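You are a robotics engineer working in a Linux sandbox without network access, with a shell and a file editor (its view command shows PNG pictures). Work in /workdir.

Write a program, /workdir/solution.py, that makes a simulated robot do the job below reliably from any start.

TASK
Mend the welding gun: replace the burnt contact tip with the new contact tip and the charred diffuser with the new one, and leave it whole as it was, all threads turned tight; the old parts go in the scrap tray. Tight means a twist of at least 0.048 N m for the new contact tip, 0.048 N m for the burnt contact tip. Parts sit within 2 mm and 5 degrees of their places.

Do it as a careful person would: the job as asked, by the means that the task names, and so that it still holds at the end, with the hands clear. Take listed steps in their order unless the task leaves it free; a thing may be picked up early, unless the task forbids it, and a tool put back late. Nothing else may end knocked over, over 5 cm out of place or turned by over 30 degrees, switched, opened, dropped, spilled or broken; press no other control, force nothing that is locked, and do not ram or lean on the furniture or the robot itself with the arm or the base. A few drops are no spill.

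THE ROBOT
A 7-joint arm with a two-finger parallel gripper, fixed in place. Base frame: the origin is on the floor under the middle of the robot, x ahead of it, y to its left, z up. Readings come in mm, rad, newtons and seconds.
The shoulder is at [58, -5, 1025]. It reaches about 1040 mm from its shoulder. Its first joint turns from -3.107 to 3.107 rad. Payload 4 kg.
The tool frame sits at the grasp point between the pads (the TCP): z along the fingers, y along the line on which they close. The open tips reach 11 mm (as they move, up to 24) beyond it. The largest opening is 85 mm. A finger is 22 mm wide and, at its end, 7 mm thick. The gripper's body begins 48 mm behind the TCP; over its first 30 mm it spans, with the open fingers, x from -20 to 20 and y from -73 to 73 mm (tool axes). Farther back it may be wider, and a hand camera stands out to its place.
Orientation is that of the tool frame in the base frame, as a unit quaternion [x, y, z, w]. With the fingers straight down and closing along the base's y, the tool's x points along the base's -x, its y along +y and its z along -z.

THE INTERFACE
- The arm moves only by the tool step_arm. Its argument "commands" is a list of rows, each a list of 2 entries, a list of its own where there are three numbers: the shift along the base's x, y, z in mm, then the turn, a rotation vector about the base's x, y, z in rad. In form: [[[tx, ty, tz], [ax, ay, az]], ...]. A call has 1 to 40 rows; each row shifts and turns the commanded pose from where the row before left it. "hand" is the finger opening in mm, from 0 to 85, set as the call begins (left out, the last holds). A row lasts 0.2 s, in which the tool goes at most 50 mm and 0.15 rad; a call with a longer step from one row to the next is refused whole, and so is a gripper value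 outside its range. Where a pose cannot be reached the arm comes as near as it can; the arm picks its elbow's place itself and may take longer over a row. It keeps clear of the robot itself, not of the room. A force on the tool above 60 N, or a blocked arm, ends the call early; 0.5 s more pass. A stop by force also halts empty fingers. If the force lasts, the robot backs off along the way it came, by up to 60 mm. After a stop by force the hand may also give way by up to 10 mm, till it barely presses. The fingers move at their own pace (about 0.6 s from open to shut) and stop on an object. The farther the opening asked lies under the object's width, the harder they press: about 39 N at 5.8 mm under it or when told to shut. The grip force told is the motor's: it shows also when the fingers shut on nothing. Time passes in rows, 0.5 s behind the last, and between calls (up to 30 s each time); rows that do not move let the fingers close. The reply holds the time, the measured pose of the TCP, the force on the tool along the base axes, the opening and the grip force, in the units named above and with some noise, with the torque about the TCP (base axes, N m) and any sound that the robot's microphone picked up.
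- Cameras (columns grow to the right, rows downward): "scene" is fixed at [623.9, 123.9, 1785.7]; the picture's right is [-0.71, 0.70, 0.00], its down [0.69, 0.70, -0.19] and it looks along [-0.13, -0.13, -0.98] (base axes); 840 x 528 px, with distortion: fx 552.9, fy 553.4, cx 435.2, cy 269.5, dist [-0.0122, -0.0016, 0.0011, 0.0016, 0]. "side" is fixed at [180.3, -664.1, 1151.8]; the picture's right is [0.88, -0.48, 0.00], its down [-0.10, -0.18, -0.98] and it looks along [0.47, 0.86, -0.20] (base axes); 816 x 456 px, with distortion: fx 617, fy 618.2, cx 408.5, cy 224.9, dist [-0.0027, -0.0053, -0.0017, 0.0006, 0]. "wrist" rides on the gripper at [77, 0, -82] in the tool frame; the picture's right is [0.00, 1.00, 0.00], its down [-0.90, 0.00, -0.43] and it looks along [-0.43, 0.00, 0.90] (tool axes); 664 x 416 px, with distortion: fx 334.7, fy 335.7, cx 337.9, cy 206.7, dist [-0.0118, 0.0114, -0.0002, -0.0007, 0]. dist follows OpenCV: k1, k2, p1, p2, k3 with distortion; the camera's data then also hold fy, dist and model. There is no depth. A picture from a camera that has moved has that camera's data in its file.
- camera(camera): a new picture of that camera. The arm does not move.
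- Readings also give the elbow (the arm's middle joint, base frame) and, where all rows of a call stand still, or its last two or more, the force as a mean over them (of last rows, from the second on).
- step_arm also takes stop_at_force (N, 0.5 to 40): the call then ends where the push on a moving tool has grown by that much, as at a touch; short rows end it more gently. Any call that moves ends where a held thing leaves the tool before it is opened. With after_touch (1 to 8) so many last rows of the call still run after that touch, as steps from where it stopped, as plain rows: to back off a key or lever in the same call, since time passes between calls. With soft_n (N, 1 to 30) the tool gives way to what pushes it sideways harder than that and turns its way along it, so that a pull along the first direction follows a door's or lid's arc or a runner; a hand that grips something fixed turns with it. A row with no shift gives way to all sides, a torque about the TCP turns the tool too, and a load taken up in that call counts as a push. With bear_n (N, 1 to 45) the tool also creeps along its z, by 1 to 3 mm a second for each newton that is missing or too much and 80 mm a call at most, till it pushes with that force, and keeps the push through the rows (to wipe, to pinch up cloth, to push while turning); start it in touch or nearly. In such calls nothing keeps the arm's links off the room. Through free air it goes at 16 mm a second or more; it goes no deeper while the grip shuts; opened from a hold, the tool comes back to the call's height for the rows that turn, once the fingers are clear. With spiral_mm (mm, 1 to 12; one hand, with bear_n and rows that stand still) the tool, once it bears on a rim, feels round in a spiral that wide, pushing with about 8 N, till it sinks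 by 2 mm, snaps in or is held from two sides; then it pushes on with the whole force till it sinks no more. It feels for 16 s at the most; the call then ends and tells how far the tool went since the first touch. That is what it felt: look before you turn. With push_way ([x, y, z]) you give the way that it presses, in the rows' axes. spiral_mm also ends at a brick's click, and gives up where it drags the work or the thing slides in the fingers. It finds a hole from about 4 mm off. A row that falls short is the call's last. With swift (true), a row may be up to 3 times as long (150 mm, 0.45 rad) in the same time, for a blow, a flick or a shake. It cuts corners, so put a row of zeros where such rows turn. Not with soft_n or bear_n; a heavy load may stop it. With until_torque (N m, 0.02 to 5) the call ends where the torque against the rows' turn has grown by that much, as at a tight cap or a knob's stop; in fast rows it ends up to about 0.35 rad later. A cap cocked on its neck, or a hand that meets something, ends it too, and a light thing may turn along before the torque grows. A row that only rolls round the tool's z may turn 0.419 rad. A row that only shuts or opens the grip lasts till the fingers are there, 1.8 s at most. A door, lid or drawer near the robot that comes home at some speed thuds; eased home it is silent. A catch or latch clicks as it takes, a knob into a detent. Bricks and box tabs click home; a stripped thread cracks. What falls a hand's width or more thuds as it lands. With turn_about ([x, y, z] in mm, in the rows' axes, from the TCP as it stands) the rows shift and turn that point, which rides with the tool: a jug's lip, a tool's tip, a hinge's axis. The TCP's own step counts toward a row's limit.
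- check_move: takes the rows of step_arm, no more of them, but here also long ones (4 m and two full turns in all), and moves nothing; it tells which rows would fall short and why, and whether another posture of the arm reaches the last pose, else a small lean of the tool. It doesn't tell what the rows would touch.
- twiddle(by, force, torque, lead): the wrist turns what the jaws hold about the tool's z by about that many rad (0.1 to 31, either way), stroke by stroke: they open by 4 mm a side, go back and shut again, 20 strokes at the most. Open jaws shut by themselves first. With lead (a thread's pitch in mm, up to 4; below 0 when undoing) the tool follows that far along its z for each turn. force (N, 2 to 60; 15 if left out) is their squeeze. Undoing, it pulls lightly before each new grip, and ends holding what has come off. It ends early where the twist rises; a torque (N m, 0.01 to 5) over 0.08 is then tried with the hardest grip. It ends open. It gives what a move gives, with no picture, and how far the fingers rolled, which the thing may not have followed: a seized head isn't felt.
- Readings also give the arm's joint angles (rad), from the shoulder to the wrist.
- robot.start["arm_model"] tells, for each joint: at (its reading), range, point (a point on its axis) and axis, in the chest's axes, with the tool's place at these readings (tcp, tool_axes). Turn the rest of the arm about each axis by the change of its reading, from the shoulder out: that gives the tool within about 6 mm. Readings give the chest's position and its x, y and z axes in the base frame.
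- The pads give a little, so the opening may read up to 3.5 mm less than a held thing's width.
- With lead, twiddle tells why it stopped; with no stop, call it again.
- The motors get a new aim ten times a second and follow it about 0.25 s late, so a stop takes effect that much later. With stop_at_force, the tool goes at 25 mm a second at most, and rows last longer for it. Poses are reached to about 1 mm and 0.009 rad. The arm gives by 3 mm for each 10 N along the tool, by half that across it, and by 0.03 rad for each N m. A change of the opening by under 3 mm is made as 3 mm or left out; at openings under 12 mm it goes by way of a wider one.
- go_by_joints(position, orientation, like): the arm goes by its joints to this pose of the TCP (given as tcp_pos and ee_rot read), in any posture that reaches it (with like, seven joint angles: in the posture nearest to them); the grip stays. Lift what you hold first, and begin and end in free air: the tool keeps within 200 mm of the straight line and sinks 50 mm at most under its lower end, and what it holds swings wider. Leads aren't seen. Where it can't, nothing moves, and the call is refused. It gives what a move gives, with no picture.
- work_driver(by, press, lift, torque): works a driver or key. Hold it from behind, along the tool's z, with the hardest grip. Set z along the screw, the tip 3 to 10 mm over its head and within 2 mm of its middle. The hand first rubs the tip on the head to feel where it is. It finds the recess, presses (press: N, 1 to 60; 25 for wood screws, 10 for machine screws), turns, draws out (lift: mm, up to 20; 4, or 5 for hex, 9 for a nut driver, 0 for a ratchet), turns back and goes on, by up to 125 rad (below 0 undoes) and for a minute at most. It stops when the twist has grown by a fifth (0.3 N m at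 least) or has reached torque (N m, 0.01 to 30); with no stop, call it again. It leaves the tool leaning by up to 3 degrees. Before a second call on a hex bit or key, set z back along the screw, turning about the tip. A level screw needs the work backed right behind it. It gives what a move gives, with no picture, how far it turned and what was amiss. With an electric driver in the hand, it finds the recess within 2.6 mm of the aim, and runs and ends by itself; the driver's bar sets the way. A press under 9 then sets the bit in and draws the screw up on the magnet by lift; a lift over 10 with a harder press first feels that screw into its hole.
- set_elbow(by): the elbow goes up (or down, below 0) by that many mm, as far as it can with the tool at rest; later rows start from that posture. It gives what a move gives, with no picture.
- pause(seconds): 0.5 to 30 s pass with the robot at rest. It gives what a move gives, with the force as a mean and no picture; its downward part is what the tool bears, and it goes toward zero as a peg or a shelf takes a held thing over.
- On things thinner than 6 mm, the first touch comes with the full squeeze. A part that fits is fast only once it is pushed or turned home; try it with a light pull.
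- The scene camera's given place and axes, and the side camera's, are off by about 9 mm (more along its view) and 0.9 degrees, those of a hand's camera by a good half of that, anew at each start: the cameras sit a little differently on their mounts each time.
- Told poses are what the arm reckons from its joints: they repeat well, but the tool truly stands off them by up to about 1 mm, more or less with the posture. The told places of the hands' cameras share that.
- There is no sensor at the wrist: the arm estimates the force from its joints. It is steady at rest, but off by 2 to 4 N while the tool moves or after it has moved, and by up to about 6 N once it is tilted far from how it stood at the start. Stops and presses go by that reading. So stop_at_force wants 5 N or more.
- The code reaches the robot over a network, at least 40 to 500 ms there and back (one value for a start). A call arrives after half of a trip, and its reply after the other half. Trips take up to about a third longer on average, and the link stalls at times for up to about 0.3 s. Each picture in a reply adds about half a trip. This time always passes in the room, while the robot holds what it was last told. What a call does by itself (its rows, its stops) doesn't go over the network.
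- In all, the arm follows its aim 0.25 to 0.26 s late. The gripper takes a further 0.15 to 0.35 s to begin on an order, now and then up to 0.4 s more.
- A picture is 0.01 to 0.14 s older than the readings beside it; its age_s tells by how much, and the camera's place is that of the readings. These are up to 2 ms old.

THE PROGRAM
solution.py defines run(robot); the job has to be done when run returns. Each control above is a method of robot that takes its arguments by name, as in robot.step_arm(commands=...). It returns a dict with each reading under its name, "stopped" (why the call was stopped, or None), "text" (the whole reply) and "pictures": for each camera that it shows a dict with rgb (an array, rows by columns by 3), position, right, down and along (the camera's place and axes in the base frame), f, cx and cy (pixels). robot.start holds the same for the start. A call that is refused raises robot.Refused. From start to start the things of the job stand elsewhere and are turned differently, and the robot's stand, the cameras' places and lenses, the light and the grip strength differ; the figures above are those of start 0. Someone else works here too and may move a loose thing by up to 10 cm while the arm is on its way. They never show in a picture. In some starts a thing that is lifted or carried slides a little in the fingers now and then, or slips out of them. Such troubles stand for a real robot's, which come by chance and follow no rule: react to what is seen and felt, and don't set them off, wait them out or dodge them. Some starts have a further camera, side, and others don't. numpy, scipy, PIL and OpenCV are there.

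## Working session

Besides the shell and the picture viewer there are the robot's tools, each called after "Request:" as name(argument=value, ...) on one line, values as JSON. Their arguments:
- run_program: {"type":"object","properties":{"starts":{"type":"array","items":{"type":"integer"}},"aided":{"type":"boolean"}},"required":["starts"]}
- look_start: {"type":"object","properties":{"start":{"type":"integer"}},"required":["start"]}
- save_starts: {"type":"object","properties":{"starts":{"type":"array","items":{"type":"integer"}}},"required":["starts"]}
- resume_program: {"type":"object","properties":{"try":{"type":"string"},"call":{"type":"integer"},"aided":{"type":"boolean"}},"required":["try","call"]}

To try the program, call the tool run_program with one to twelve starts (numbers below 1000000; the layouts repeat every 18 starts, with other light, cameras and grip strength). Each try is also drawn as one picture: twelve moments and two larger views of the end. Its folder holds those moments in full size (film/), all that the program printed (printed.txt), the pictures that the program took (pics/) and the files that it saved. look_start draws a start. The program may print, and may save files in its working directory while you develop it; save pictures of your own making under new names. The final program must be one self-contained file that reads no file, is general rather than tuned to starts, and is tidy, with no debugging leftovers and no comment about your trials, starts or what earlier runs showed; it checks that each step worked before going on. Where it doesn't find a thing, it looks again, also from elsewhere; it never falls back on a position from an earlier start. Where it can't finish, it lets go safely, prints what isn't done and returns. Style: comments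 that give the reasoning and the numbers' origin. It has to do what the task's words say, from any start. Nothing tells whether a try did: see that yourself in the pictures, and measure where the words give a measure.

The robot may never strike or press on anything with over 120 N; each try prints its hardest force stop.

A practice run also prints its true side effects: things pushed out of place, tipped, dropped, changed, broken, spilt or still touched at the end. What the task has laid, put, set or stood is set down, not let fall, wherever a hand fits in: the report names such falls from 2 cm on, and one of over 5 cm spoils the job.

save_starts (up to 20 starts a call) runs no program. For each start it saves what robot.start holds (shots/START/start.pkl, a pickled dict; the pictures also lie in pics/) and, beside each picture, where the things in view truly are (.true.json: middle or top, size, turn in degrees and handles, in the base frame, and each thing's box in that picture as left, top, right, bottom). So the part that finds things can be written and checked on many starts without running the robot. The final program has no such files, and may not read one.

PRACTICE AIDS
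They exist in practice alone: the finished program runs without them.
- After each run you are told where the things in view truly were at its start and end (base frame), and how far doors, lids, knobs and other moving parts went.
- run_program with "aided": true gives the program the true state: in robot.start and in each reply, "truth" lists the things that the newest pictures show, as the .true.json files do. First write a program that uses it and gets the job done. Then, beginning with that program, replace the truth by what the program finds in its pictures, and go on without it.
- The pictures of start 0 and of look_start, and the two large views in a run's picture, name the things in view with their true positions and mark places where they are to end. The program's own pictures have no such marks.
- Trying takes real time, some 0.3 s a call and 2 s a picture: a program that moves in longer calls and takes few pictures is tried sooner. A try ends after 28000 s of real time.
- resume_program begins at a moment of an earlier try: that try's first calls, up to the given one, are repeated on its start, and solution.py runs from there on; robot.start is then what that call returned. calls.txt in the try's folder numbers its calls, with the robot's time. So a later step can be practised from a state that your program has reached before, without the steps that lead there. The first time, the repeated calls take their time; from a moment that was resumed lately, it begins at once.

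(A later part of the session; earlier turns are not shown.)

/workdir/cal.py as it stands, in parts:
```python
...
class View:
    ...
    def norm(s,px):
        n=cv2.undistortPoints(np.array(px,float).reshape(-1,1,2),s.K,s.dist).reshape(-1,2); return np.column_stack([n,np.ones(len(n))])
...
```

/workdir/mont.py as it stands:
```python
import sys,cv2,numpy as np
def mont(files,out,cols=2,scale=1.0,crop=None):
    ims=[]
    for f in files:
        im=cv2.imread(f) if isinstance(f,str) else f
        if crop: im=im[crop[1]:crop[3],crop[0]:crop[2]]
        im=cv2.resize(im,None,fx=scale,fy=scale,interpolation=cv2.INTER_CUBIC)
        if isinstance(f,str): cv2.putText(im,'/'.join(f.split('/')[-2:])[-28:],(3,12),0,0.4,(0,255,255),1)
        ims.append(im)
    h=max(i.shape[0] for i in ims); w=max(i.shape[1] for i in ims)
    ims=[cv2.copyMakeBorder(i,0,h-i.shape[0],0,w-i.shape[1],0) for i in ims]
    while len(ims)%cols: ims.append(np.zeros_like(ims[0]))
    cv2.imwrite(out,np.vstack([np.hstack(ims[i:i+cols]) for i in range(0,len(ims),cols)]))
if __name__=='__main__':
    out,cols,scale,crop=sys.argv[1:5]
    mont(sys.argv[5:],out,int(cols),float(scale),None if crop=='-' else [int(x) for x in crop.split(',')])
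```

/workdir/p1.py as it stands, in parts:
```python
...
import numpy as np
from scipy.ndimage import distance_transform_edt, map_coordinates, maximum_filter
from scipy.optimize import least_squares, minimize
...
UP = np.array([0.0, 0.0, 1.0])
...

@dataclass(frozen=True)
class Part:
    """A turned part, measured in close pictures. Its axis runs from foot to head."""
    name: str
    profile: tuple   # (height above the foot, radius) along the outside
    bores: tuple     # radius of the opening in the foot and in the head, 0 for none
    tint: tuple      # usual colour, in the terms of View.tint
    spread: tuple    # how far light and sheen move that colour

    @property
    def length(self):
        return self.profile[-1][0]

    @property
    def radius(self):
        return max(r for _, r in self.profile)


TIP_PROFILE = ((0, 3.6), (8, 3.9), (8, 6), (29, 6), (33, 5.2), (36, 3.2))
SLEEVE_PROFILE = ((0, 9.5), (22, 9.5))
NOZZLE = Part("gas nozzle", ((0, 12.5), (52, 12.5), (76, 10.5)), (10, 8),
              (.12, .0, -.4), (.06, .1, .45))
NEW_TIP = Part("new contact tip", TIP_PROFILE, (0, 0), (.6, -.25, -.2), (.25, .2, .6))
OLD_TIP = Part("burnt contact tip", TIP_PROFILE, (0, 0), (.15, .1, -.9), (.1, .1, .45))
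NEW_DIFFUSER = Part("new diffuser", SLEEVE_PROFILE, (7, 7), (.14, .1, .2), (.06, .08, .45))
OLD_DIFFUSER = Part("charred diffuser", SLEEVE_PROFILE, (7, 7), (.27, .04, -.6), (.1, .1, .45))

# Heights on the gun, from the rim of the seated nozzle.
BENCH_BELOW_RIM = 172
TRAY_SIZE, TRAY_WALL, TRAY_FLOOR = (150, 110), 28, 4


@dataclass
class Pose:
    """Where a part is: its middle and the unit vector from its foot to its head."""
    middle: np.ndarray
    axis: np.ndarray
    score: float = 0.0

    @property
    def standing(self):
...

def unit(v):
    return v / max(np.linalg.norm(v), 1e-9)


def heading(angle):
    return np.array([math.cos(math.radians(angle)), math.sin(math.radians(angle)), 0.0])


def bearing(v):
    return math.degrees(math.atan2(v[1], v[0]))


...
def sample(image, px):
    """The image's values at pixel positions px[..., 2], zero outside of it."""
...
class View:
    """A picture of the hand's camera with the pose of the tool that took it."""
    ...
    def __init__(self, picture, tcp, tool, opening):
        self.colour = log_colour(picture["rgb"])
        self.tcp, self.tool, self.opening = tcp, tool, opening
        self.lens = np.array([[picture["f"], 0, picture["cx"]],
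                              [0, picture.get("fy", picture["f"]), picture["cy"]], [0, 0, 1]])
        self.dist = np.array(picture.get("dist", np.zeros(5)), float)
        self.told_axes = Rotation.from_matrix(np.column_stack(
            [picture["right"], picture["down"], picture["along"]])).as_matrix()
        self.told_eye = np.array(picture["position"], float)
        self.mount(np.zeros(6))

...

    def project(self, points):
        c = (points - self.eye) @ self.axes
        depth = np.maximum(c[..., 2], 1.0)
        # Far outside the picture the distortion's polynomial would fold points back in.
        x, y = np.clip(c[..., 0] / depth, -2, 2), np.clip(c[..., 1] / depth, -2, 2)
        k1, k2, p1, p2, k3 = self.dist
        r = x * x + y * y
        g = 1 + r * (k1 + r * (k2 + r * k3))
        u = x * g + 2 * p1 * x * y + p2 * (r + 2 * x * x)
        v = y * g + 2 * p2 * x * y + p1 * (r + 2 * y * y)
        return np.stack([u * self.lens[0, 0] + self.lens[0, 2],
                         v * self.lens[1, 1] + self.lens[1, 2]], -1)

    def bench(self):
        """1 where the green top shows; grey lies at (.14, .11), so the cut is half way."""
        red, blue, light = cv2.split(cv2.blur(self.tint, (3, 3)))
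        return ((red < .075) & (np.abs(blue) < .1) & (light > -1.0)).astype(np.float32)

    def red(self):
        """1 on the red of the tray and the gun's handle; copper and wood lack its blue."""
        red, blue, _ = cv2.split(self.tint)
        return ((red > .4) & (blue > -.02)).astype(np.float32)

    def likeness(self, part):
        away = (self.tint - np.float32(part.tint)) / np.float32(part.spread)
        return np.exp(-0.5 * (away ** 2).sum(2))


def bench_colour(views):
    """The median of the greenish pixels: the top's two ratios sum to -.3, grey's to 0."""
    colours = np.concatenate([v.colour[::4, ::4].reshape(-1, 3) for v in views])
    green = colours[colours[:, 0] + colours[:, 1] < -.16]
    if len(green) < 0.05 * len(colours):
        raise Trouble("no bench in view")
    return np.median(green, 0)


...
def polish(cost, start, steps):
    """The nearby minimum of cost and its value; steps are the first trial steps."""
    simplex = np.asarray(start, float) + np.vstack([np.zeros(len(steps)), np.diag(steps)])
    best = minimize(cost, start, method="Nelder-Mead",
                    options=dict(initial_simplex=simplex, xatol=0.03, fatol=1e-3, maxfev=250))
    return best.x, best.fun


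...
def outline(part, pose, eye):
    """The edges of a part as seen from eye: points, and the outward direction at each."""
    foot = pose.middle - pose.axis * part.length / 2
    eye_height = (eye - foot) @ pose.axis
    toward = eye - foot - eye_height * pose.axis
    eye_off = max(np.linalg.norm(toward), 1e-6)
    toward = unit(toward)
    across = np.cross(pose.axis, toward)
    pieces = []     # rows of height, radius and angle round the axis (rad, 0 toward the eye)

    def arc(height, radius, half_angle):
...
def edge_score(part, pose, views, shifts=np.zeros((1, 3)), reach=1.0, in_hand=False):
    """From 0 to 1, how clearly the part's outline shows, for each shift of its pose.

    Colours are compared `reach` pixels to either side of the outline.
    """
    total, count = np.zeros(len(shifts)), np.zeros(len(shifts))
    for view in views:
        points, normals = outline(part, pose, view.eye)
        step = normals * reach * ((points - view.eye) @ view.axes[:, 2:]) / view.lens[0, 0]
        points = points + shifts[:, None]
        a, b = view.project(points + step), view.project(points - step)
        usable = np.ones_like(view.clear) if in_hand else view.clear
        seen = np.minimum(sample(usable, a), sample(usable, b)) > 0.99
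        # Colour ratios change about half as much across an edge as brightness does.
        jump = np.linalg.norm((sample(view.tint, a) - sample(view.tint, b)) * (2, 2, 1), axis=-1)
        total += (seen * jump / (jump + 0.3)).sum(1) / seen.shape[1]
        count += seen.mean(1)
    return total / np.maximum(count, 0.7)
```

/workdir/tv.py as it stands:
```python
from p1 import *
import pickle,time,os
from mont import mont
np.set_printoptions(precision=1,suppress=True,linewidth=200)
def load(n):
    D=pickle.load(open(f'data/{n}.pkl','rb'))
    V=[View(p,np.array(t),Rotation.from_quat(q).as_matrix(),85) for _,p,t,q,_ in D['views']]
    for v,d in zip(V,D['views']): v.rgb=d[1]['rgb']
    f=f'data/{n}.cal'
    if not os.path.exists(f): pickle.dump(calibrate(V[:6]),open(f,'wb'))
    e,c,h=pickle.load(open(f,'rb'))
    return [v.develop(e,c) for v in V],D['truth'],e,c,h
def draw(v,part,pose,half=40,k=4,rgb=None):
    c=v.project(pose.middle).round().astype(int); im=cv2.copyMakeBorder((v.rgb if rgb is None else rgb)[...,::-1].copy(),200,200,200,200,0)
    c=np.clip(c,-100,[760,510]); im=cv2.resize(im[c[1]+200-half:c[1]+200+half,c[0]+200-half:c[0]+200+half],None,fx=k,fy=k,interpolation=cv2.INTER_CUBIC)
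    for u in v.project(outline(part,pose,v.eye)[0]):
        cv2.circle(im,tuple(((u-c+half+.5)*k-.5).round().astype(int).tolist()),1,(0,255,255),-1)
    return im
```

```bash
cd /workdir
cat > t2.py <<'E'
from tv import *
ims=[]
for n in (18,21,24,27,30,33):
    V,T,e,c,h=load(n)
    for part,k in ((NEW_TIP,9),(NEW_DIFFUSER,10)):
        t=T[part.name]; P=Pose(np.array(t['centre']), -heading(t['yaw']) if t['tilt'] else UP)
        S=np.array(list(itertools.product(np.arange(-3,3.1,.5),np.arange(-3,3.1,.5),[0])))
        s=S[edge_score(part,P,[V[k]],S).argmax()]; P.middle=P.middle+s
        ims.append(draw(V[k],part,P,26,5))
mont(ims,'v/a.png',6)
a=[cv2.imread(f)[y0:y0+130,270:400] for f,y0 in (('runs/006_start9/b3.png',220),('runs/006_start9/b5.png',220),('runs/006_start9/b1.png',200),('runs/008_start9/c7.png',190),('runs/008_start9/c0.png',190),('runs/003_start9/a5.png',170))]
mont(a,'v/b.png',6,2.3)
E
python3 t2.py
```

```text
(no output)
```

View /workdir/v/a.png

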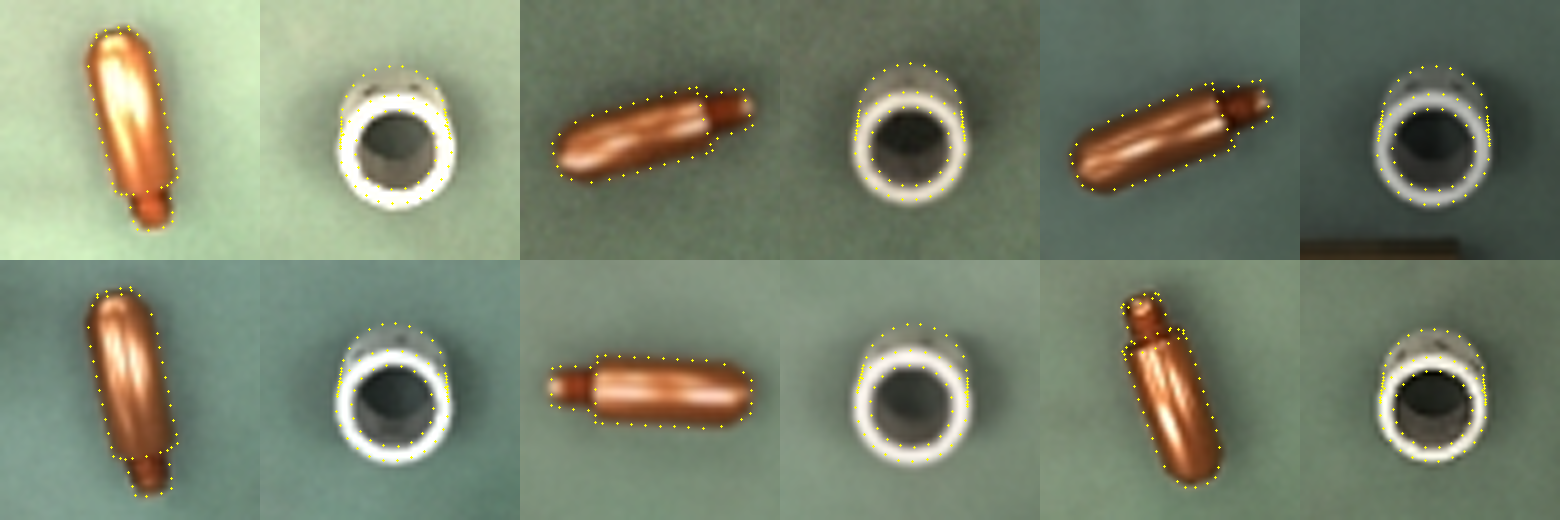

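View /workdir/v/b.png

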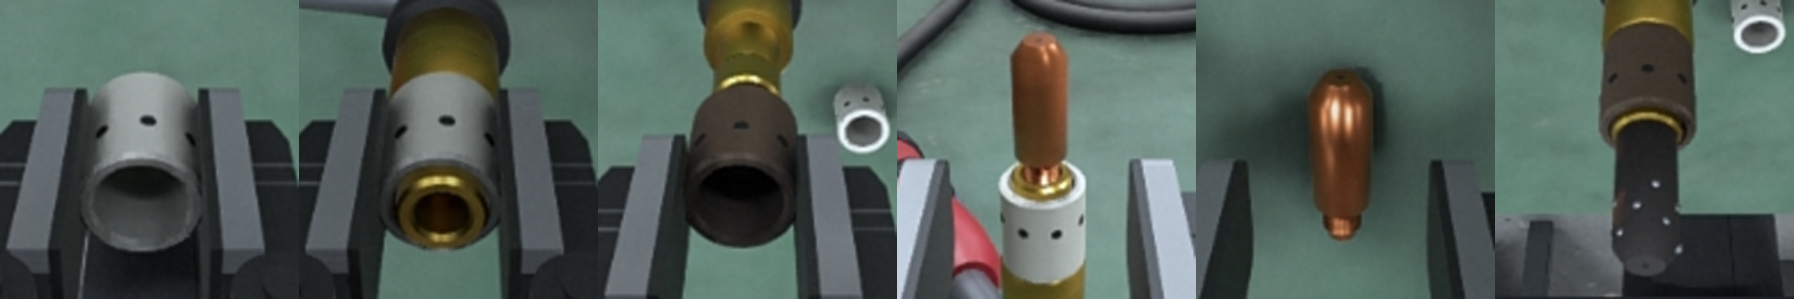

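```bash
cd /workdir && python3 - <<'E'
import re
s=open('p1.py').read()
s=s.replace("TIP_PROFILE = ((0, 3.6), (8, 3.9), (8, 6), (29, 6), (33, 5.2), (36, 3.2))","TIP_PROFILE = ((0, 3), (8, 3), (8, 6), (30, 6), (33.5, 4.8), (36, 2.8))")
s=s.replace('''        self.told_eye = np.array(picture["position"], float)\n''','')
s+='''

def skin(part, pose, eye, heights, angles):
    """Points on a part's side: a row for each height, angles counted from the eye's side."""
    toward = unit(np.cross(pose.axis, np.cross(eye - pose.middle, pose.axis)))
    angles = np.radians(angles)[:, None]
    radial = np.cos(angles) * toward + np.sin(angles) * np.cross(pose.axis, toward)
    heights = np.asarray(heights, float)[:, None, None]
    radii = np.interp(heights, *zip(*part.profile))
    return pose.middle + (heights - part.length / 2) * pose.axis + radii * radial


def skin_tints(part, pose, views, in_hand=False):
    """The tints seen on the side of the part, where no finger is in the way."""
    tints = []
    for view in views:
        heights = np.linspace(.25, .85, 7) * part.length
        px = view.project(skin(part, pose, view.eye, heights, [-40, -20, 0, 20, 40]))
        tints.append(sample(view.tint, px)[sample(view.usable(in_hand), px) > .99])
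    return np.concatenate(tints)
'''
s=s.replace('''        usable = np.ones_like(view.clear) if in_hand else view.clear
''','''        usable = view.usable(in_hand)
''')
s=s.replace('''    def project(self, points):''','''    def usable(self, in_hand):
        """1 where a part can show: between the pads too, if they are holding it."""
        return np.ones_like(self.clear) if in_hand else self.clear

    def project(self, points):''')
open('p1.py','w').write(s)
E
cat > t2.py <<'E'
from tv import *
np.set_printoptions(precision=2)
A={}
for n in range(18,36):
    V,T,e,c,h=load(n); o=[]
    for part,k in ((NEW_TIP,[9]),(NEW_DIFFUSER,[10]),(NOZZLE,[6,7,8])):
        t=T[part.name]; P=Pose(np.array(t['centre']), -heading(t['yaw']) if t['tilt'] else UP)
        S=np.array(list(itertools.product(np.arange(-3,3.1,.5),np.arange(-3,3.1,.5),[0])))
        W=[V[i] for i in k]
        s=S[edge_score(part,P,W,S).argmax()]; P.middle=P.middle+s
        for tag,WW in (('near',W),('scan',V[:6])):
            ts=skin_tints(part,P,WW); A.setdefault((part.name,tag),[]).append(ts)
        o.append(np.median(A[part.name,'near'][-1],0))
    print(n,*o)
for k,v in A.items():
    v=np.concatenate(v); print(k,np.percentile(v,[5,25,50,75,95],axis=0).T.round(2).tolist())
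E
python3 t2.py
```

```text
18 [ 0.39 -0.29 -0.21] [ 0.11  0.03 -0.14] [ 0.08 -0.05 -0.45]
19 [ 0.62 -0.35 -0.31] [0.13 0.05 0.08] [ 0.06 -0.06 -0.51]
20 [ 0.63 -0.34 -0.25] [ 0.13  0.02 -0.07] [ 0.08 -0.06 -0.44]
21 [ 0.6  -0.31 -0.11] [0.15 0.05 0.06] [ 0.1  -0.04 -0.45]
22 [ 0.63 -0.34 -0.31] [0.14 0.04 0.05] [ 0.08 -0.06 -0.52]
23 [ 0.56 -0.32 -0.32] [0.13 0.05 0.08] [ 0.06 -0.07 -0.49]
24 [ 0.65 -0.34 -0.13] [ 0.13  0.04 -0.03] [ 0.06 -0.06 -0.41]
25 [ 0.63 -0.34 -0.3 ] [0.11 0.03 0.02] [ 0.05 -0.07 -0.44]
26 [ 0.65 -0.41 -0.45] [ 0.11  0.01 -0.17] [ 0.08 -0.05 -0.49]
27 [ 0.63 -0.34 -0.26] [0.12 0.04 0.02] [ 0.06 -0.07 -0.38]
28 [ 0.55 -0.27 -0.09] [0.14 0.04 0.04] [ 0.09 -0.05 -0.48]
29 [ 0.34 -0.21 -0.11] [ 0.15  0.02 -0.16] [ 0.07 -0.06 -0.41]
30 [ 0.55 -0.29 -0.31] [ 0.11  0.02 -0.1 ] [ 0.04 -0.08 -0.52]
31 [ 0.6  -0.34 -0.28] [ 0.11  0.04 -0.07] [ 0.04 -0.08 -0.47]
32 [ 0.59 -0.3  -0.1 ] [0.14 0.05 0.1 ] [ 0.1  -0.05 -0.39]
33 [ 0.61 -0.33 -0.23] [ 0.15  0.05 -0.  ] [ 0.07 -0.06 -0.45]
34 [ 0.63 -0.34 -0.4 ] [ 0.12  0.02 -0.07] [ 0.05 -0.07 -0.46]
35 [ 0.15 -0.07 -0.17] [0.12 0.04 0.08] [ 0.06 -0.07 -0.44]
('new contact tip', 'near') [[0.11, 0.48, 0.59, 0.66, 0.72], [-0.46, -0.39, -0.33, -0.2, -0.01], [-0.73, -0.52, -0.23, 0.04, 0.36]]
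('new contact tip', 'scan') [[0.06, 0.44, 0.53, 0.6, 0.68], [-0.45, -0.34, -0.26, -0.17, 0.01], [-0.8, -0.5, -0.18, 0.04, 0.29]]
('new diffuser', 'near') [[0.09, 0.11, 0.13, 0.14, 0.15], [0.0, 0.03, 0.04, 0.05, 0.07], [-0.25, -0.09, 0.02, 0.09, 0.23]]
('new diffuser', 'scan') [[0.09, 0.12, 0.13, 0.14, 0.16], [0.0, 0.03, 0.05, 0.07, 0.09], [-0.42, -0.17, 0.02, 0.18, 0.38]]
('gas nozzle', 'near') [[0.01, 0.04, 0.07, 0.11, 0.33], [-0.1, -0.08, -0.06, -0.04, 0.04], [-0.63, -0.53, -0.46, -0.4, -0.31]]
('gas nozzle', 'scan') [[-0.0, 0.03, 0.06, 0.11, 0.26], [-0.13, -0.11, -0.08, -0.05, 0.03], [-0.59, -0.53, -0.48, -0.42, -0.32]]
```

```bash
cd /workdir && python3 - <<'E'
import pickle,numpy as np
for n in range(18,36):
    D=pickle.load(open(f'data/{n}.pkl','rb')); s=D['start']
    print(n,s['tcp_pos'],s['chest position'],s['joint angles'],s['ee_rot'],list(s['pictures']))
print(s['arm_model']); print(list(s))
E
grep -h -E "twiddle|spiral|tw" runs/00[5678]_start9/printed.txt | cut -c1-420 | head -12
```

```text
18 [377.7, -213.1, 1145.6] [0.0, -0.0, 1024.7] [-0.382, 0.161, 0.264, 1.367, -0.042, 1.62, -2.501] [0.0, 1.0, 0.0, 0.0] ['scene', 'wrist', 'side']
19 [372.6, 269.0, 1132.5] [0.1, -0.1, 1024.7] [0.681, 0.236, -0.035, 1.309, 0.009, 1.597, 2.426] [0.0, 1.0, 0.0, 0.0] ['scene', 'wrist', 'side']
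20 [375.3, 29.7, 1140.7] [0.1, 0.0, 1024.7] [1.923, -0.449, 1.25, 1.578, 0.428, 1.702, 2.494] [0.001, 1.0, 0.0, 0.0] ['scene', 'wrist', 'side']
21 [203.4, 315.8, 1194.5] [-0.0, 0.0, 1024.7] [1.316, 0.087, 0.201, 1.293, -0.017, 1.763, 2.023] [-0.001, 1.0, 0.0, 0.0] ['scene', 'wrist', 'side']
22 [375.3, 265.5, 1113.7] [-0.1, 0.0, 1024.8] [0.668, 0.236, -0.037, 1.37, 0.009, 1.536, 2.436] [0.001, 1.0, 0.001, 0.0] ['scene', 'wrist', 'side']
23 [379.0, 260.3, 1125.6] [-0.0, 0.0, 1024.7] [0.648, 0.234, -0.045, 1.333, 0.01, 1.573, 2.449] [0.0, 1.0, 0.001, 0.001] ['scene', 'wrist', 'side']
24 [394.0, -236.0, 1121.6] [-0.0, -0.0, 1024.9] [-0.234, 0.237, 0.517, 1.368, -0.117, 1.569, -2.403] [0.0, 1.0, 0.001, -0.001] ['scene', 'wrist', 'side']
25 [376.3, -14.3, 1190.0] [0.0, -0.3, 1024.7] [1.934, -0.532, 1.168, 1.405, 0.52, 1.92, 2.505] [0.003, 1.0, -0.002, -0.002] ['scene', 'wrist', 'side']
26 [346.9, 279.6, 1172.2] [0.2, 0.1, 1024.6] [0.77, 0.213, 0.002, 1.211, 0.0, 1.714, 2.37] [0.002, 1.0, 0.001, 0.001] ['scene', 'wrist', 'side']
27 [486.7, 215.8, 1127.6] [-0.0, 0.2, 1024.8] [0.213, 0.438, -0.45, 1.077, 0.185, 1.662, 2.534] [-0.001, 1.0, 0.001, 0.0] ['scene', 'wrist', 'side']
28 [430.6, -163.0, 1116.6] [-0.0, 0.1, 1024.7] [-0.007, 0.222, 0.541, 1.405, -0.115, 1.541, -2.602] [0.0, 1.0, -0.001, 0.002] ['scene', 'wrist', 'side']
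29 [273.2, 258.6, 1110.8] [0.1, 0.1, 1024.7] [0.848, 0.052, -0.031, 1.597, 0.002, 1.492, 2.264] [0.0, 1.0, 0.0, 0.0] ['scene', 'wrist', 'side']
30 [416.0, -57.1, 1115.2] [-0.0, 0.1, 1024.8] [1.953, -0.667, 1.283, 1.545, 0.649, 1.77, 2.546] [0.001, 1.0, 0.0, -0.001] ['scene', 'wrist', 'side']
31 [373.9, 45.3, 1178.9] [-0.1, -0.1, 1024.8] [2.011, -0.44, 1.239, 1.45, 0.429, 1.819, 2.454] [-0.001, 1.0, 0.0, 0.001] ['scene', 'wrist', 'side']
32 [456.6, -52.5, 1112.1] [-0.1, 0.1, 1024.7] [0.398, 0.227, 0.698, 1.433, -0.145, 1.534, -2.848] [0.0, 1.0, 0.0, 0.001] ['scene', 'wrist', 'side']
33 [180.8, 330.1, 1114.0] [0.1, -0.0, 1024.7] [1.216, 0.089, -0.002, 1.545, 0.0, 1.506, 1.923] [0.001, 1.0, 0.0, 0.0] ['scene', 'wrist', 'side']
34 [338.9, -163.6, 1182.7] [-0.0, -0.0, 1024.9] [-0.25, 0.021, 0.297, 1.401, -0.009, 1.719, -2.597] [0.0, 1.0, 0.0, 0.001] ['scene', 'wrist', 'side']
35 [371.5, 58.6, 1139.2] [0.0, -0.1, 1024.7] [2.087, -0.531, 1.199, 1.581, 0.501, 1.747, 2.297] [0.0, 1.0, 0.0, 0.0] ['scene', 'wrist', 'side']
{'at': [2.08706, -0.53145, 1.19956, 1.58074, 0.50021, 1.74725, 2.29633], 'range': [[-3.05433, 3.05433], [-2.19911, 2.19911], [-3.05433, 3.05433], [0.03491, 2.53073], [-3.05433, 3.05433], [-2.04204, 2.04204], [-3.05433, 3.05433]], 'point': [[60.0, 0.0, -128.4], [64.7, 2.7, 0.0], [122.8, -86.9, 181.4], [170.9, -176.3, 365.7], [302.6, -19.5, 405.3], [371.7, 58.6, 423.8], [371.5, 58.7, 256.4]], 'axis': [[0.0, 0.0, 1.0], [-0.8697, -0.4937, 0.0], [-0.2501, 0.4407, -0.8621], [-0.7121, 0.5196, 0.4722], [-0.6535, -0.7363, -0.1752], [-0.7479, 0.6638, 0.0], [0.0002, 0.0002, 1.0]], 'slides': [False, False, False, False, False, False, False], 'tcp': [371.5, 58.6, 114.3], 'tool_axes': [[-1.0, 0.0004, 0.0002], [0.0004, 1.0, -0.0002], [-0.0002, -0.0002, -1.0]]}
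['stopped', 'text', 't', 'tcp_pos', 'ee_rot', 'force', 'torque', 'gripper_width', 'grip_force', 'joint angles', 'elbow', 'chest position', 'chest axes', 'truth', 'pictures', 'arm_model']
spiral t 199.1 p [628.7, 48.6, 915.1] err [-3.1 -0.9 -5.9] [-0.3 -0.3 -0.1] F [-1.6, 0.0, 2.3] T [-0.05, -0.33, -0.04] w 12.0 38.9 mean force: [-0.78, -1.18, 8.05] | the tool went since the first touch: [-3.4, -0.9, -3.0] | stopped in row 5: it sank and bears again, or is held fro
mean force: [-0.78, -1.18, 8.05] | the tool went since the first touch: [-3.4, -0.9, -3.0] | stopped in row 5: it sank and bears again, or is held from two sides; the commanded pose is now the measured one
spiral t 312.9 p [620.6, 30.1, 894.2] err [ -1.1  -2.6 -14.8] [ 0.8 -0.6 -0.2] F [2.1, -2.1, 4.4] T [-0.22, 0.6, -0.02] w 12.0 38.5 mean force: [2.3, -4.08, 9.09] | the tool went since the first touch: [-1.5, -2.5, -2.0] | stopped in row 5: it sank and bears again, or is held from 
twiddle t 391.0 p [628.4, 49.7, 916.0] err [-0.9  0.9  0. ] [ -0.7   0.4 179.7] F [2.0, -0.3, -0.1] T [0.05, 0.22, -0.05] w 18.7 0.1 mean force: [2.27, 0.03, -0.07] | fingers rolled: 15.708 | strokes: 6
twiddle t 463.8 p [628.8, 49.6, 915.5] err [-0.5  0.8 -0.5] [ -0.7   1.1 178.5] F [0.9, -0.4, 1.5] T [-0.06, 0.03, -0.15] w 18.7 0.0 mean force: [0.83, -0.32, 1.12] | fingers rolled: 15.708 | strokes: 6
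twiddle t 536.9 p [629.2, 49.9, 915.4] err [-0.1  1.1 -0.6] [ -0.4   1.8 178.3] F [-0.9, -0.1, 1.9] T [0.1, -0.33, -0.03] w 18.7 0.0 mean force: [-0.88, -0.15, 1.88] | fingers rolled: 15.708 | strokes: 6
spiral t 312.7 p [620.1, 30.1, 901.6] err [-1.6 -2.6 -7.4] [ 0.9 -0.4 -1.1] F [1.4, -3.3, 1.3] T [0.11, 0.52, 0.1] w 12.0 38.8 mean force: [2.14, -3.81, 8.24] | the tool went since the first touch: [-1.3, -2.1, -3.1] | stopped in row 5: it sank and bears again, or is held from
twiddle t 390.2 p [629.4, 49.3, 914.1] err [ 0.1  0.5 -1.9] [  0.2   0.5 169.8] F [2.4, -0.1, -0.3] T [-0.1, 0.26, -0.3] w 18.7 0.2 mean force: [2.26, -0.17, -0.3] | fingers rolled: 15.882 | strokes: 6
twiddle t 443.6 p [629.6, 49.1, 912.0] err [ 0.3  0.3 -4. ] [  -0.5    0.  -113. ] F [4.7, -0.1, 0.0] T [0.01, 0.64, -0.05] w 18.7 0.0 mean force: [4.74, -0.14, 0.01] | fingers rolled: 8.587 | strokes: 5 | stopped: the twist at the wrist rose to the torque asked for
mean force: [4.74, -0.14, 0.01] | fingers rolled: 8.587 | strokes: 5 | stopped: the twist at the wrist rose to the torque asked for
```

```bash
cd /workdir && python3 - <<'E'
s=open('p1.py').read()
a=s.index('@dataclass(frozen=True)'); b=s.index('def unit(v)')
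s=s[:a]+'''@dataclass(frozen=True)
class Part:
    """A turned part, measured in close pictures. Its axis runs from foot to head."""
    name: str
    profile: tuple   # (height above the foot, radius) along the outside
    bores: tuple     # radius of the opening in the foot and in the head, 0 for none
    hold: float      # the height at which it is gripped
    seat: float      # how far its foot stands over the bench when it is home on the gun
    tints: tuple     # its colours, in the terms of View.tint
    spread: tuple    # how far light and sheen move them
    holes: float = 0.0   # height of a ring of holes, where only that tells head from foot

    @property
    def length(self):
        return self.profile[-1][0]

    @property
    def radius(self):
        return max(r for _, r in self.profile)

    def likeness(self, tints):
        """From 0 to 1, how much each of these tints looks like the part."""
        away = [(((tints - np.float32(t)) / np.float32(self.spread)) ** 2).sum(-1) for t in self.tints]
        return np.exp(-0.5 * np.min(away, 0))


TIP = dict(profile=((0, 3), (8, 3), (8, 6), (30, 6), (33.5, 4.8), (36, 2.8)),
           bores=(0, 0), hold=22, seat=134)
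SLEEVE = dict(profile=((0, 9.5), (22, 9.5)), bores=(7, 7), hold=11, seat=118)
NEW_TIP = Part("new contact tip", **TIP, tints=((.58, -.3, -.25),), spread=(.2, .16, .6))
OLD_TIP = Part("burnt contact tip", **TIP, tints=((.15, .1, -.9),), spread=(.1, .1, .45))
NEW_DIFFUSER = Part("new diffuser", **SLEEVE, tints=((.135, .07, .15),), spread=(.05, .06, .45),
                    holes=13.7)
OLD_DIFFUSER = Part("charred diffuser", **SLEEVE, tints=((.27, .04, -.6),), spread=(.1, .1, .45))
# The nozzle is dull metal: it mirrors the bench where it stands and the ceiling where it lies.
NOZZLE = Part("gas nozzle", ((0, 12.5), (52, 12.5), (76, 10.5)), bores=(10, 8), hold=40, seat=96,
              tints=((.07, -.07, -.47), (.15, .0, -.3)), spread=(.05, .045, .25))

THREAD_PITCH = 1.25
TRAY_SIZE, TRAY_WALL, TRAY_FLOOR = (150, 110), 28, 4


@dataclass
class Pose:
    """Where a part is: its middle and the unit vector from its foot to its head."""
    middle: np.ndarray
    axis: np.ndarray
    score: float = 0.0

    @property
    def standing(self):
        return abs(self.axis[2]) > 0.7

    def at(self, part, height):
        """The point of the part's axis at that height above its foot."""
        return self.middle + (height - part.length / 2) * self.axis


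'''+s[b:]
a=s.index('    def likeness(self, part):'); b=s.index('def bench_colour')
s=s[:a].rstrip()+'\n\n\n'+s[b:]
s=s.replace("foot = pose.middle - pose.axis * part.length / 2","foot = pose.at(part, 0)")
s=s.replace("return pose.middle + (heights - part.length / 2) * pose.axis + radii * radial","return pose.at(part, heights) + radii * radial")
s=s.replace("distance_transform_edt, map_coordinates, maximum_filter","distance_transform_edt, label, maximum_filter")
open('p1.py','w').write(s)
E
cat > p2.py <<'E'


def scored(part, pose, views, in_hand=False):
    """The pose with a score from 0 to 1, which needs both the outline and the colour."""
    tints = skin_tints(part, pose, views, in_hand)
    colour = part.likeness(tints).mean() if len(tints) else 0
    edges = edge_score(part, pose, views, in_hand=in_hand)[0]
    return Pose(pose.middle, pose.axis, edges * math.sqrt(colour))


def hole_depth(part, pose, views):
    """How much darker than their surroundings the spots are where the holes should be."""
    depths = []
    for view in views:
        heights = part.holes + np.array([-2.5, 0, 2.5])
        px = view.project(skin(part, pose, view.eye, heights, np.arange(-48, 49, 4)))
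        if sample(view.clear, px).min() > .99:
            below, ring, above = sample(view.tint, px)[..., 2]
            depths.append((np.minimum(below, above) - ring).max())
    return np.mean(depths or [0])


def refine(part, rough, views, span=4.5, rises=(0,)):
    """The best fitting pose within span of a rough one; its height is free among rises."""
    steps = np.arange(-span, span + .1, 1.5)
    shifts = np.array(list(itertools.product(steps, steps, rises)))

    def posed(x):
        axis = rough.axis if rough.standing else heading(bearing(rough.axis) + x[3])
        return Pose(rough.middle + x[:3], axis)

    turns = [0] if rough.standing else [0, -7, 7]
    coarse = np.array([edge_score(part, posed(np.r_[0, 0, 0, t]), views, shifts, 1.5) for t in turns])
    turn, shift = np.unravel_index(coarse.argmax(), coarse.shape)
    start = np.r_[shifts[shift], turns[turn]]
    free = np.diag([.5, .5, .5, 2])[[True, True, len(rises) > 1, not rough.standing]]
    x, _ = polish(lambda x: -edge_score(part, posed(start + x @ free), views)[0],
                  np.zeros(len(free)), np.ones(len(free)))
    return scored(part, posed(start + x @ free), views)


def either_way(part, rough, views):
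    """As refine, for a part that may as well be the other way round."""
    one, other = (refine(part, Pose(rough.middle, rough.axis * s), views) for s in (1, -1))
    if part.holes:
        # A standing part is taken as upright unless the holes speak clearly against it.
        lead = 0.05 if one.standing else 0
        return one if hole_depth(part, one, views) + lead > hole_depth(part, other, views) else other
    return one if one.score + 0.01 * one.standing > other.score else other


def fit_in_hand(part, expected, view):
    """A held part's pose in the tool frame. Between flat pads it can only slide and pivot."""
    def posed(dx, dz, turn):
        axis = Rotation.from_euler("y", turn, degrees=True).apply(expected.axis)
        return Pose(expected.at(part, part.hold) + [dx, 0, dz] - (part.hold - part.length / 2) * axis, axis)

    def seen(pose):
        return Pose(view.tcp + view.tool @ pose.middle, view.tool @ pose.axis)

    def doubt(dx, dz, turn):
        # One picture shows distance poorly, so a slide has to be borne out by the outline.
        return 0.012 * np.sqrt(0.5 + dx ** 2 + dz ** 2 + (turn / 3) ** 2)

    dx, dz = np.array(list(itertools.product(np.arange(-9, 9.1, 1.0), repeat=2))).T
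    shifts = np.column_stack([dx, 0 * dx, dz]) @ view.tool.T
    turns = np.arange(-24, 25, 3)
    coarse = np.array([edge_score(part, seen(posed(0, 0, t)), [view], shifts, 2.0, True) - doubt(dx, dz, t)
                       for t in turns])
    turn, shift = np.unravel_index(coarse.argmax(), coarse.shape)
    x, _ = polish(lambda x: doubt(*x) - edge_score(part, seen(posed(*x)), [view], in_hand=True)[0],
                  [dx[shift], dz[shift], turns[turn]], [.4, .4, 1])
    pose = posed(*x)
    return Pose(pose.middle, pose.axis, scored(part, seen(pose), [view], True).score)


# ------------------------------------------------------- the bench from above

CELL = 2.0
CORNER = np.array([250.0, -600.0])      # the grid covers all that the arm reaches ahead of it
GRID = CORNER + CELL * np.indices((400, 650)).transpose(1, 2, 0)


def cells(points):
    """The grid indices under these points."""
    index = np.rint((np.asarray(points)[..., :2] - CORNER) / CELL).astype(int)
    return index[..., 0].clip(0, GRID.shape[0] - 1), index[..., 1].clip(0, GRID.shape[1] - 1)


def outside(points, middle, angle, size):
    """How far points lie outside of a turned rectangle; below 0 inside."""
    offset = points[..., :2] - middle[:2]
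    return np.maximum(np.abs(offset @ heading(angle)[:2]) - size[0] / 2,
                      np.abs(offset @ heading(angle + 90)[:2]) - size[1] / 2)


def from_above(views, images, height):
    """For each cell at that height, the images' sum and the number of views that see it."""
    points = np.dstack([GRID, np.full(GRID.shape[:2], height)])
    sums = sum(sample(np.dstack([image * view.clear, view.clear]), view.project(points))
               for view, image in zip(views, images))
    return sums[..., 0], sums[..., 1]


def best_boxes(values, size, angles, area, count):
    """Places in area where a rectangle stands out most: (contrast, middle, angle) for each."""
    band = 3 + size[1] / 6
    reach = int((math.hypot(*size) / 2 + 2 * band) / CELL)
    offsets = CELL * (np.indices((2 * reach + 1,) * 2).transpose(1, 2, 0) - reach)
    contrasts = []
    for angle in angles:
        out = outside(offsets, np.zeros(2), angle, size)
        inside, ring = out < 0, (out > 1) & (out < 1 + band)
        contrasts.append(cv2.filter2D(values, -1, inside / inside.sum() - ring / ring.sum()))
    best, which = np.max(contrasts, 0) * area, np.argmax(contrasts, 0)
    peaks = np.argwhere((best == maximum_filter(best, int(size[0] / CELL))) & (best > 0.04))
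    peaks = sorted(map(tuple, peaks), key=lambda cell: -best[cell])[:count]
    return [(best[cell], GRID[cell], angles[which[cell]]) for cell in peaks]


def rough_poses(part, views, level, area, lying=True):
    """Where the views agree on the part's colour and size, standing or lying at that level."""
    images = [part.likeness(view.tint) for view in views]

    def agreed(height):
        total, count = from_above(views, images, level + height)
        return total / np.maximum(count, 1.5)

    width = 2 * part.radius
    upright = np.mean([agreed(share * part.length) for share in (.3, .5, .7)], 0)
    poses = [Pose(np.r_[xy, level + part.length / 2], UP)
             for _, xy, _ in best_boxes(upright, (.85 * width, .85 * width), [0], area, 3)]
    if lying:
        flat = best_boxes(agreed(part.radius), (.9 * part.length, width), range(0, 180, 12), area, 3)
        poses += [Pose(np.r_[xy, level + part.radius], heading(angle)) for _, xy, angle in flat]
    return poses


class Bench:
    """What is known of the bench: its level, where it is bare, and how high things stand."""

    def __init__(self, views, level):
        self.level = level
        self.gun = self.tray = None      # each (position, heading) once it is found
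        self.parts = {}                  # where each part was last seen or left
        self.bare = np.zeros(GRID.shape[:2], bool)
        self.top = np.zeros(GRID.shape[:2], bool)
        self.update(views)

    def update(self, views):
        """A cell is bare if any view shows it so, since tall things hide the top behind them."""
        votes, count = from_above(views, [view.bench() for view in views], self.level)
        self.bare = (votes > 0.5) | (self.bare & (count < 1.5))
        patches, _ = label((votes > 0.6 * count) & (count > 1.5) | self.top)
        if patches.any():
            largest = np.argwhere(patches == np.bincount(patches[patches > 0]).argmax())
            hull = cv2.convexHull(largest[:, ::-1].astype(np.int32))
            self.top = cv2.fillConvexPoly(self.top.astype(np.uint8), hull, 1).astype(bool)

    def find_gun(self, nozzle):
        """The gun's plate runs from under the nozzle, 180 mm along its handle."""
        strip = np.array(list(itertools.product(range(40, 180, 5), range(-33, 34, 3))))
        covered = [1 - self.bare[cells(nozzle + strip @ [heading(a), heading(a + 90)])].mean()
                   for a in range(360)]
        self.gun = np.r_[nozzle[:2], self.level], int(np.argmax(covered))

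    def find_tray(self, views):
        """Look for the tray; its score is the share of red in its outline, less that round it."""
        total, count = from_above(views, [view.red() for view in views], self.level + TRAY_WALL / 2)
        found = best_boxes(total / np.maximum(count, 1), TRAY_SIZE, range(0, 180, 5), self.top, 1)
        if not found or found[0][0] < 0.55:
            return False
        self.tray = np.r_[found[0][1], self.level], found[0][2]
        return True

    def seat(self, part):
        return Pose(self.gun[0] + (part.seat + part.length / 2) * UP, UP)

    def on_gun(self, pose):
        offset = pose.middle - self.gun[0]
        return np.hypot(*offset[:2]) < 30 and offset[2] > NOZZLE.seat

    def in_tray(self, pose):
        low = pose.middle[2] < self.level + TRAY_WALL
        return low and outside(pose.middle, *self.tray, TRAY_SIZE) < -5

    def along_gun(self, start, end, width):
        """The cells of a strip along the gun, counted from its nozzle."""
        position, angle = self.gun
        return outside(GRID, position + heading(angle) * (start + end) / 2, angle, (end - start, width)) < 0

    def floors(self):
        """The height of what a part may rest on: the top, the gun's 8 mm plate, the tray."""
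        heights = np.where(self.along_gun(-31, 182, 72), 8.0, 0.0)
        if self.tray:
            heights[outside(GRID, *self.tray, TRAY_SIZE) < 2] = TRAY_FLOOR
        return heights

    def footprint(self, part, pose, margin):
        size = (2 * part.radius if pose.standing else part.length, 2 * part.radius)
        if pose.standing:
            return np.linalg.norm(GRID - pose.middle[:2], axis=2) < part.radius + margin
        return outside(GRID, pose.middle, bearing(pose.axis), size) < margin

    def heights(self, without=None, torch=True):
        """How high things reach in each cell, but for one part and perhaps the gun's torch."""
        heights = self.floors()
        if self.tray:
            heights[np.abs(outside(GRID, *self.tray, TRAY_SIZE) + 2) < 5] = TRAY_WALL
        # The neck and handle lie 85 mm high; the cable comes down behind them.
        for strip in ((-13, 60, 26), (50, 230, 54), (230, 330, 90)):
            heights[self.along_gun(*strip)] = 85
        # Between the robot and the top's edge is only air.
        strange = ~self.bare & (heights == 0) & (GRID[..., 0] > np.percentile(GRID[self.top, 0], 2))
        loose = [(part, pose) for part, pose in self.parts.items() if not self.on_gun(pose)]
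        for part, pose in loose:
            # Two views leave a small hidden patch round a standing part.
            strange &= ~self.footprint(part, pose, 1 + part.radius / 2)
        # Strange things count as 30 mm high; wide ones rise as steeply as the leaning leaflet.
        heights[strange] = (1.9 * CELL * distance_transform_edt(strange))[strange].clip(30, 280)
        for part, pose in loose:
            if part != without:
                top = pose.middle[2] - self.level + (part.length / 2 if pose.standing else part.radius)
                under = self.footprint(part, pose, 1)
                heights[under] = np.maximum(heights[under], top)
        if torch:
            heights[self.footprint(NOZZLE, self.seat(NOZZLE), 1)] = NOZZLE.seat + NOZZLE.length + 8
        return self.level + heights

    def search(self, part, views, near=None):
        """The part's likely poses on the bench or in the tray, the best first."""
        area = self.top if near is None else np.linalg.norm(GRID - near[:2], axis=2) < 130
        floors = self.floors()
        poses = [either_way(part, Pose(p.middle + floors[cells(p.middle)] * UP, p.axis), views)
                 for p in rough_poses(part, views, self.level + 2, area)
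                 for p in [Pose(p.middle - 2 * UP, p.axis)]]
        return sorted(poses, key=lambda pose: -pose.score)

    def free_spot(self, part):
        """An open place to put a part, near the gun but with room for the hand all round."""
        open_top = self.top & self.bare & (self.heights(without=part) <= self.level)
        room = CELL * distance_transform_edt(open_top)
        from_gun = np.linalg.norm(GRID - self.gun[0][:2], axis=2)
        # Room counts up to 80 mm, the hand's half width. The camera sticks out 100 mm.
        merit = 10 * room.clip(0, 80) - np.abs(from_gun - 140)
        merit -= 3 * (np.linalg.norm(GRID, axis=2) - 680).clip(0)    # well within reach
        return np.r_[GRID[np.unravel_index(merit.argmax(), merit.shape)], self.level]
E
cat > mk.sh <<'E'
cat p1.py p2.py p3.py > full.py
E
touch p3.py; sh mk.sh; sed -i 's/from p1 import/from full import/' tv.py
cat > t3.py <<'E'
from tv import *
import sys
ims=[]
for n in range(18,36):
    t0=time.time(); V,T,e,c,h=load(n); S=V[:6]; B=Bench(S,h); o=[]
    tr=lambda p:np.array(T[p.name]['centre'])
    R=[refine(NOZZLE,p,S,rises=np.arange(-6,7,2)) for p in rough_poses(NOZZLE,S,h+96,B.top,False)]; R.sort(key=lambda p:-p.score)
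    N=refine(NOZZLE,R[0],V[6:9],rises=np.arange(-4.5,5,1.5)); o+=['N',R[0].middle-tr(NOZZLE),np.array([p.score*100 for p in R]).round(),N.middle-tr(NOZZLE),'%.2f'%N.score]
    B.level=N.middle[2]-134; B.find_gun(N.middle); ok=B.find_tray(S); o+=[B.gun[1],'tray',ok,(B.tray[0]-T['scrap tray']['centre'])[:2],(B.tray[1]-T['scrap tray']['yaw']+90)%180-90]
    for part in (NEW_TIP,NEW_DIFFUSER):
        P=B.search(part,S); B.parts[part]=P[0]
        o+=['|',P[0].middle-tr(part),round((bearing(-P[0].axis)-T[part.name]['yaw']+180)%360-180) if part is NEW_TIP else P[0].axis[2],np.array([p.score*100 for p in P[:3]]).round()]
    print(n,*o,'%.0fs'%(time.time()-t0))
    H=B.heights()-B.level; im=cv2.applyColorMap((np.sqrt(H/280)*255).astype(np.uint8),cv2.COLORMAP_VIRIDIS); im[~B.top]//=2
    i,j=cells(B.free_spot(NOZZLE)); cv2.circle(im,(int(j),int(i)),6,(0,0,255),-1); ims.append(im[::-1,::-1].copy())
mont(ims,'v/a.png',5,0.6)
E
python3 t3.py
```

```text
18 N [-0.2 -0.1  0.3] [38.  7.  7.] [-0.1 -0.1  0.8] 0.42 88 tray True [0. 2.] 1.0 | [ 0.7 -0.1  0.8] 2 [45. 28. 27.] | [-108.   657.6   -0.7] 0.0 [34. 25. 21.] 4s
19 N [-0.5 -0.2  0.4] [42. 11. 10.] [-0.   0.   0.6] 0.46 89 tray True [-1.  1.] 2.0 | [-0.3  0.3  0.6] 0 [62. 49. 16.] | [-2.2 -1.2  0.6] 1.0 [46. 28. 22.] 4s
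20 N [-0.3  0.5 -0.1] [47. 11.  8.] [-0.   0.3  0.9] 0.44 90 tray True [-3.  3.] 0.0 | [0.3 1.  0.9] 0 [58. 36. 36.] | [0.  1.4 0.9] 1.0 [48. 27. 23.] 4sTraceback (most recent call last):
  File "/workdir/t3.py", line 9, in <module>
    B.level=N.middle[2]-134; B.find_gun(N.middle); ok=B.find_tray(S); o+=[B.gun[1],'tray',ok,(B.tray[0]-T['scrap tray']['centre'])[:2],(B.tray[1]-T['scrap tray']['yaw']+90)%180-90]
                                                                                                        ~~~~~~~~~~~~~~~^^^^^^^^^^
KeyError: 'centre'
```

```bash
cd /workdir && sed -i "s/T\['scrap tray'\]\['centre'\]/T['scrap tray'].get('centre',T['scrap tray'].get('top'))/" t3.py && python3 - <<'E'
s=open('t3.py').read()
s=s.replace("ims=[]","ims=[];crops=[]").replace("B.parts[part]=P[0]","B.parts[part]=P[0]\n        if n<24:\n            for p in (P+P)[:3]:\n                v=max(S,key=lambda v:-np.linalg.norm(v.project(p.middle)-[337,150])); crops.append(draw(v,part,p,24,5))")
s+="mont(crops,'v/b.png',6)\n"
open('t3.py','w').write(s)
E
python3 t3.py
```

```text
18 N [-0.2 -0.1  0.3] [38.  7.  7.] [-0.1 -0.1  0.8] 0.42 88 tray True [0. 2.] 1.0 | [ 0.7 -0.1  0.8] 2 [45. 28. 27.] | [-108.   657.6   -0.7] 0.0 [34. 25. 21.] 5s
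19 N [-0.5 -0.2  0.4] [42. 11. 10.] [-0.   0.   0.6] 0.46 89 tray True [-1.  1.] 2.0 | [-0.3  0.3  0.6] 0 [62. 49. 16.] | [-2.2 -1.2  0.6] 1.0 [46. 28. 22.] 4s
20 N [-0.3  0.5 -0.1] [47. 11.  8.] [-0.   0.3  0.9] 0.44 90 tray True [-3.  3.] 0.0 | [0.3 1.  0.9] 0 [58. 36. 36.] | [0.  1.4 0.9] 1.0 [48. 27. 23.] 4s
21 N [-0.2  1.   0.2] [40. 13.  9.] [-0.1  0.7  1. ] 0.38 89 tray True [2. 6.] -2.0 | [0.6 1.5 1. ] 0 [56. 47. 18.] | [2.6 2.4 1. ] 1.0 [49. 29. 23.] 4s
22 N [ 0.3  0.7 -0.5] [42. 14.  5.] [0.2 0.1 0.7] 0.41 89 tray True [1. 5.] 0.0 | [0.3 0.8 0.7] -1 [58. 35. 32.] | [0.3 1.  0.7] 1.0 [47. 26. 24.] 4s
23 N [ 0.3 -0.   0.8] [41. 11. 10.] [0.1 0.2 1.4] 0.44 89 tray True [-1.  6.] -1.0 | [1.2 0.3 1.4] -1 [53. 37. 29.] | [0.8 0.7 1.4] 1.0 [46. 26. 26.] 4s
24 N [-0.9  0.8  0.5] [41.  8.  7.] [-0.7  0.4  1.2] 0.43 90 tray True [-2.  2.] 0.0 | [-0.5  1.3  1.2] 0 [61. 45. 40.] | [-0.6  2.   1.2] 1.0 [47. 30. 22.] 4s
25 N [-1.  -1.8  0.9] [38.  9.  6.] [-0.3 -1.3  0.2] 0.43 90 tray True [-4. -1.] 2.0 | [-1.4 -3.3  0.2] 0 [58. 41. 38.] | [-0.9 -3.   0.2] 1.0 [42. 25. 25.] 4s
26 N [  2.1 -13.7   7.3] [19. 11. 10.] [ 2.4 -9.2 12.7] 0.19 90 tray True [ 2. -2.] 2.0 | [ 1.5 -2.  12.7] 3 [33. 30. 28.] | [ 262.9 -499.4   12.7] 1.0 [30. 24. 21.] 4s
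27 N [0.7 1.2 0.1] [42.  9.  8.] [0.6 1.2 0.7] 0.43 89 tray True [0. 4.] 2.0 | [1.6 1.6 0.7] 1 [59. 33. 25.] | [1.6 1.  0.7] 1.0 [50. 27. 27.] 4s
28 N [ 2.5  1.  -0.1] [35.  9.  4.] [1.3 0.3 1. ] 0.41 88 tray True [4. 4.] 1.0 | [3.1 0.3 1. ] 1 [53. 34. 34.] | [3.  2.2 1. ] 1.0 [46. 32. 23.] 4s
29 N [ 0.1 -0.1  0.1] [47. 12. 11.] [0.1 0.2 1.4] 0.47 90 tray True [-1.  2.] -1.0 | [ 0.5 -0.1  1.4] -89 [61. 51. 51.] | [-0.3  0.1  1.4] 1.0 [48. 28. 27.] 4s
30 N [-1.7 -0.7  0. ] [30. 13. 12.] [-0.7 -0.5  0.8] 0.39 89 tray True [-1.  3.] -2.0 | [-1.3 -0.   0.8] 0 [54. 44. 42.] | [-2.6  0.6  0.8] 1.0 [36. 30. 25.] 4s
31 N [-0.4  0.8  0.1] [38. 14. 10.] [-0.   0.6  0.7] 0.42 89 tray True [-3.  2.] -2.0 | [0.5 1.8 0.7] 0 [54. 28. 26.] | [0.  0.1 0.7] 1.0 [44. 27. 26.] 4s
32 N [0.2 0.5 0.1] [42. 11.  9.] [-0.2  0.1 -0. ] 0.41 89 tray True [-1.  1.] 0.0 | [ 0.6  0.4 -0. ] -1 [56. 33. 33.] | [-0.1  0.4 -0. ] 1.0 [51. 34. 25.] 4s
33 N [-0.  -0.9 -0.4] [42.  8.  6.] [-0.1 -0.6  0.6] 0.46 89 tray True [-2.  1.] 2.0 | [ 0.1 -0.5  0.6] 0 [56. 40. 34.] | [-0.3 -0.6  0.6] 1.0 [54. 54. 32.] 4s
34 N [ 0.1 -0.6  0.1] [38.  8.  6.] [ 0.  -0.8  0.7] 0.43 90 tray True [0. 4.] -1.0 | [ 0.9 -0.4  0.7] -1 [58. 34. 33.] | [-0.1  0.1  0.7] 1.0 [39. 26. 24.] 4s
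35 N [-0.4 -1.1  0.2] [41.  7.  5.] [-0.2 -0.4  0.5] 0.45 89 tray True [1. 1.] -2.0 | [-0.3 -0.7  0.5] -89 [58. 39. 17.] | [-0.5 -0.3  0.5] 1.0 [49. 31. 28.] 4s
```

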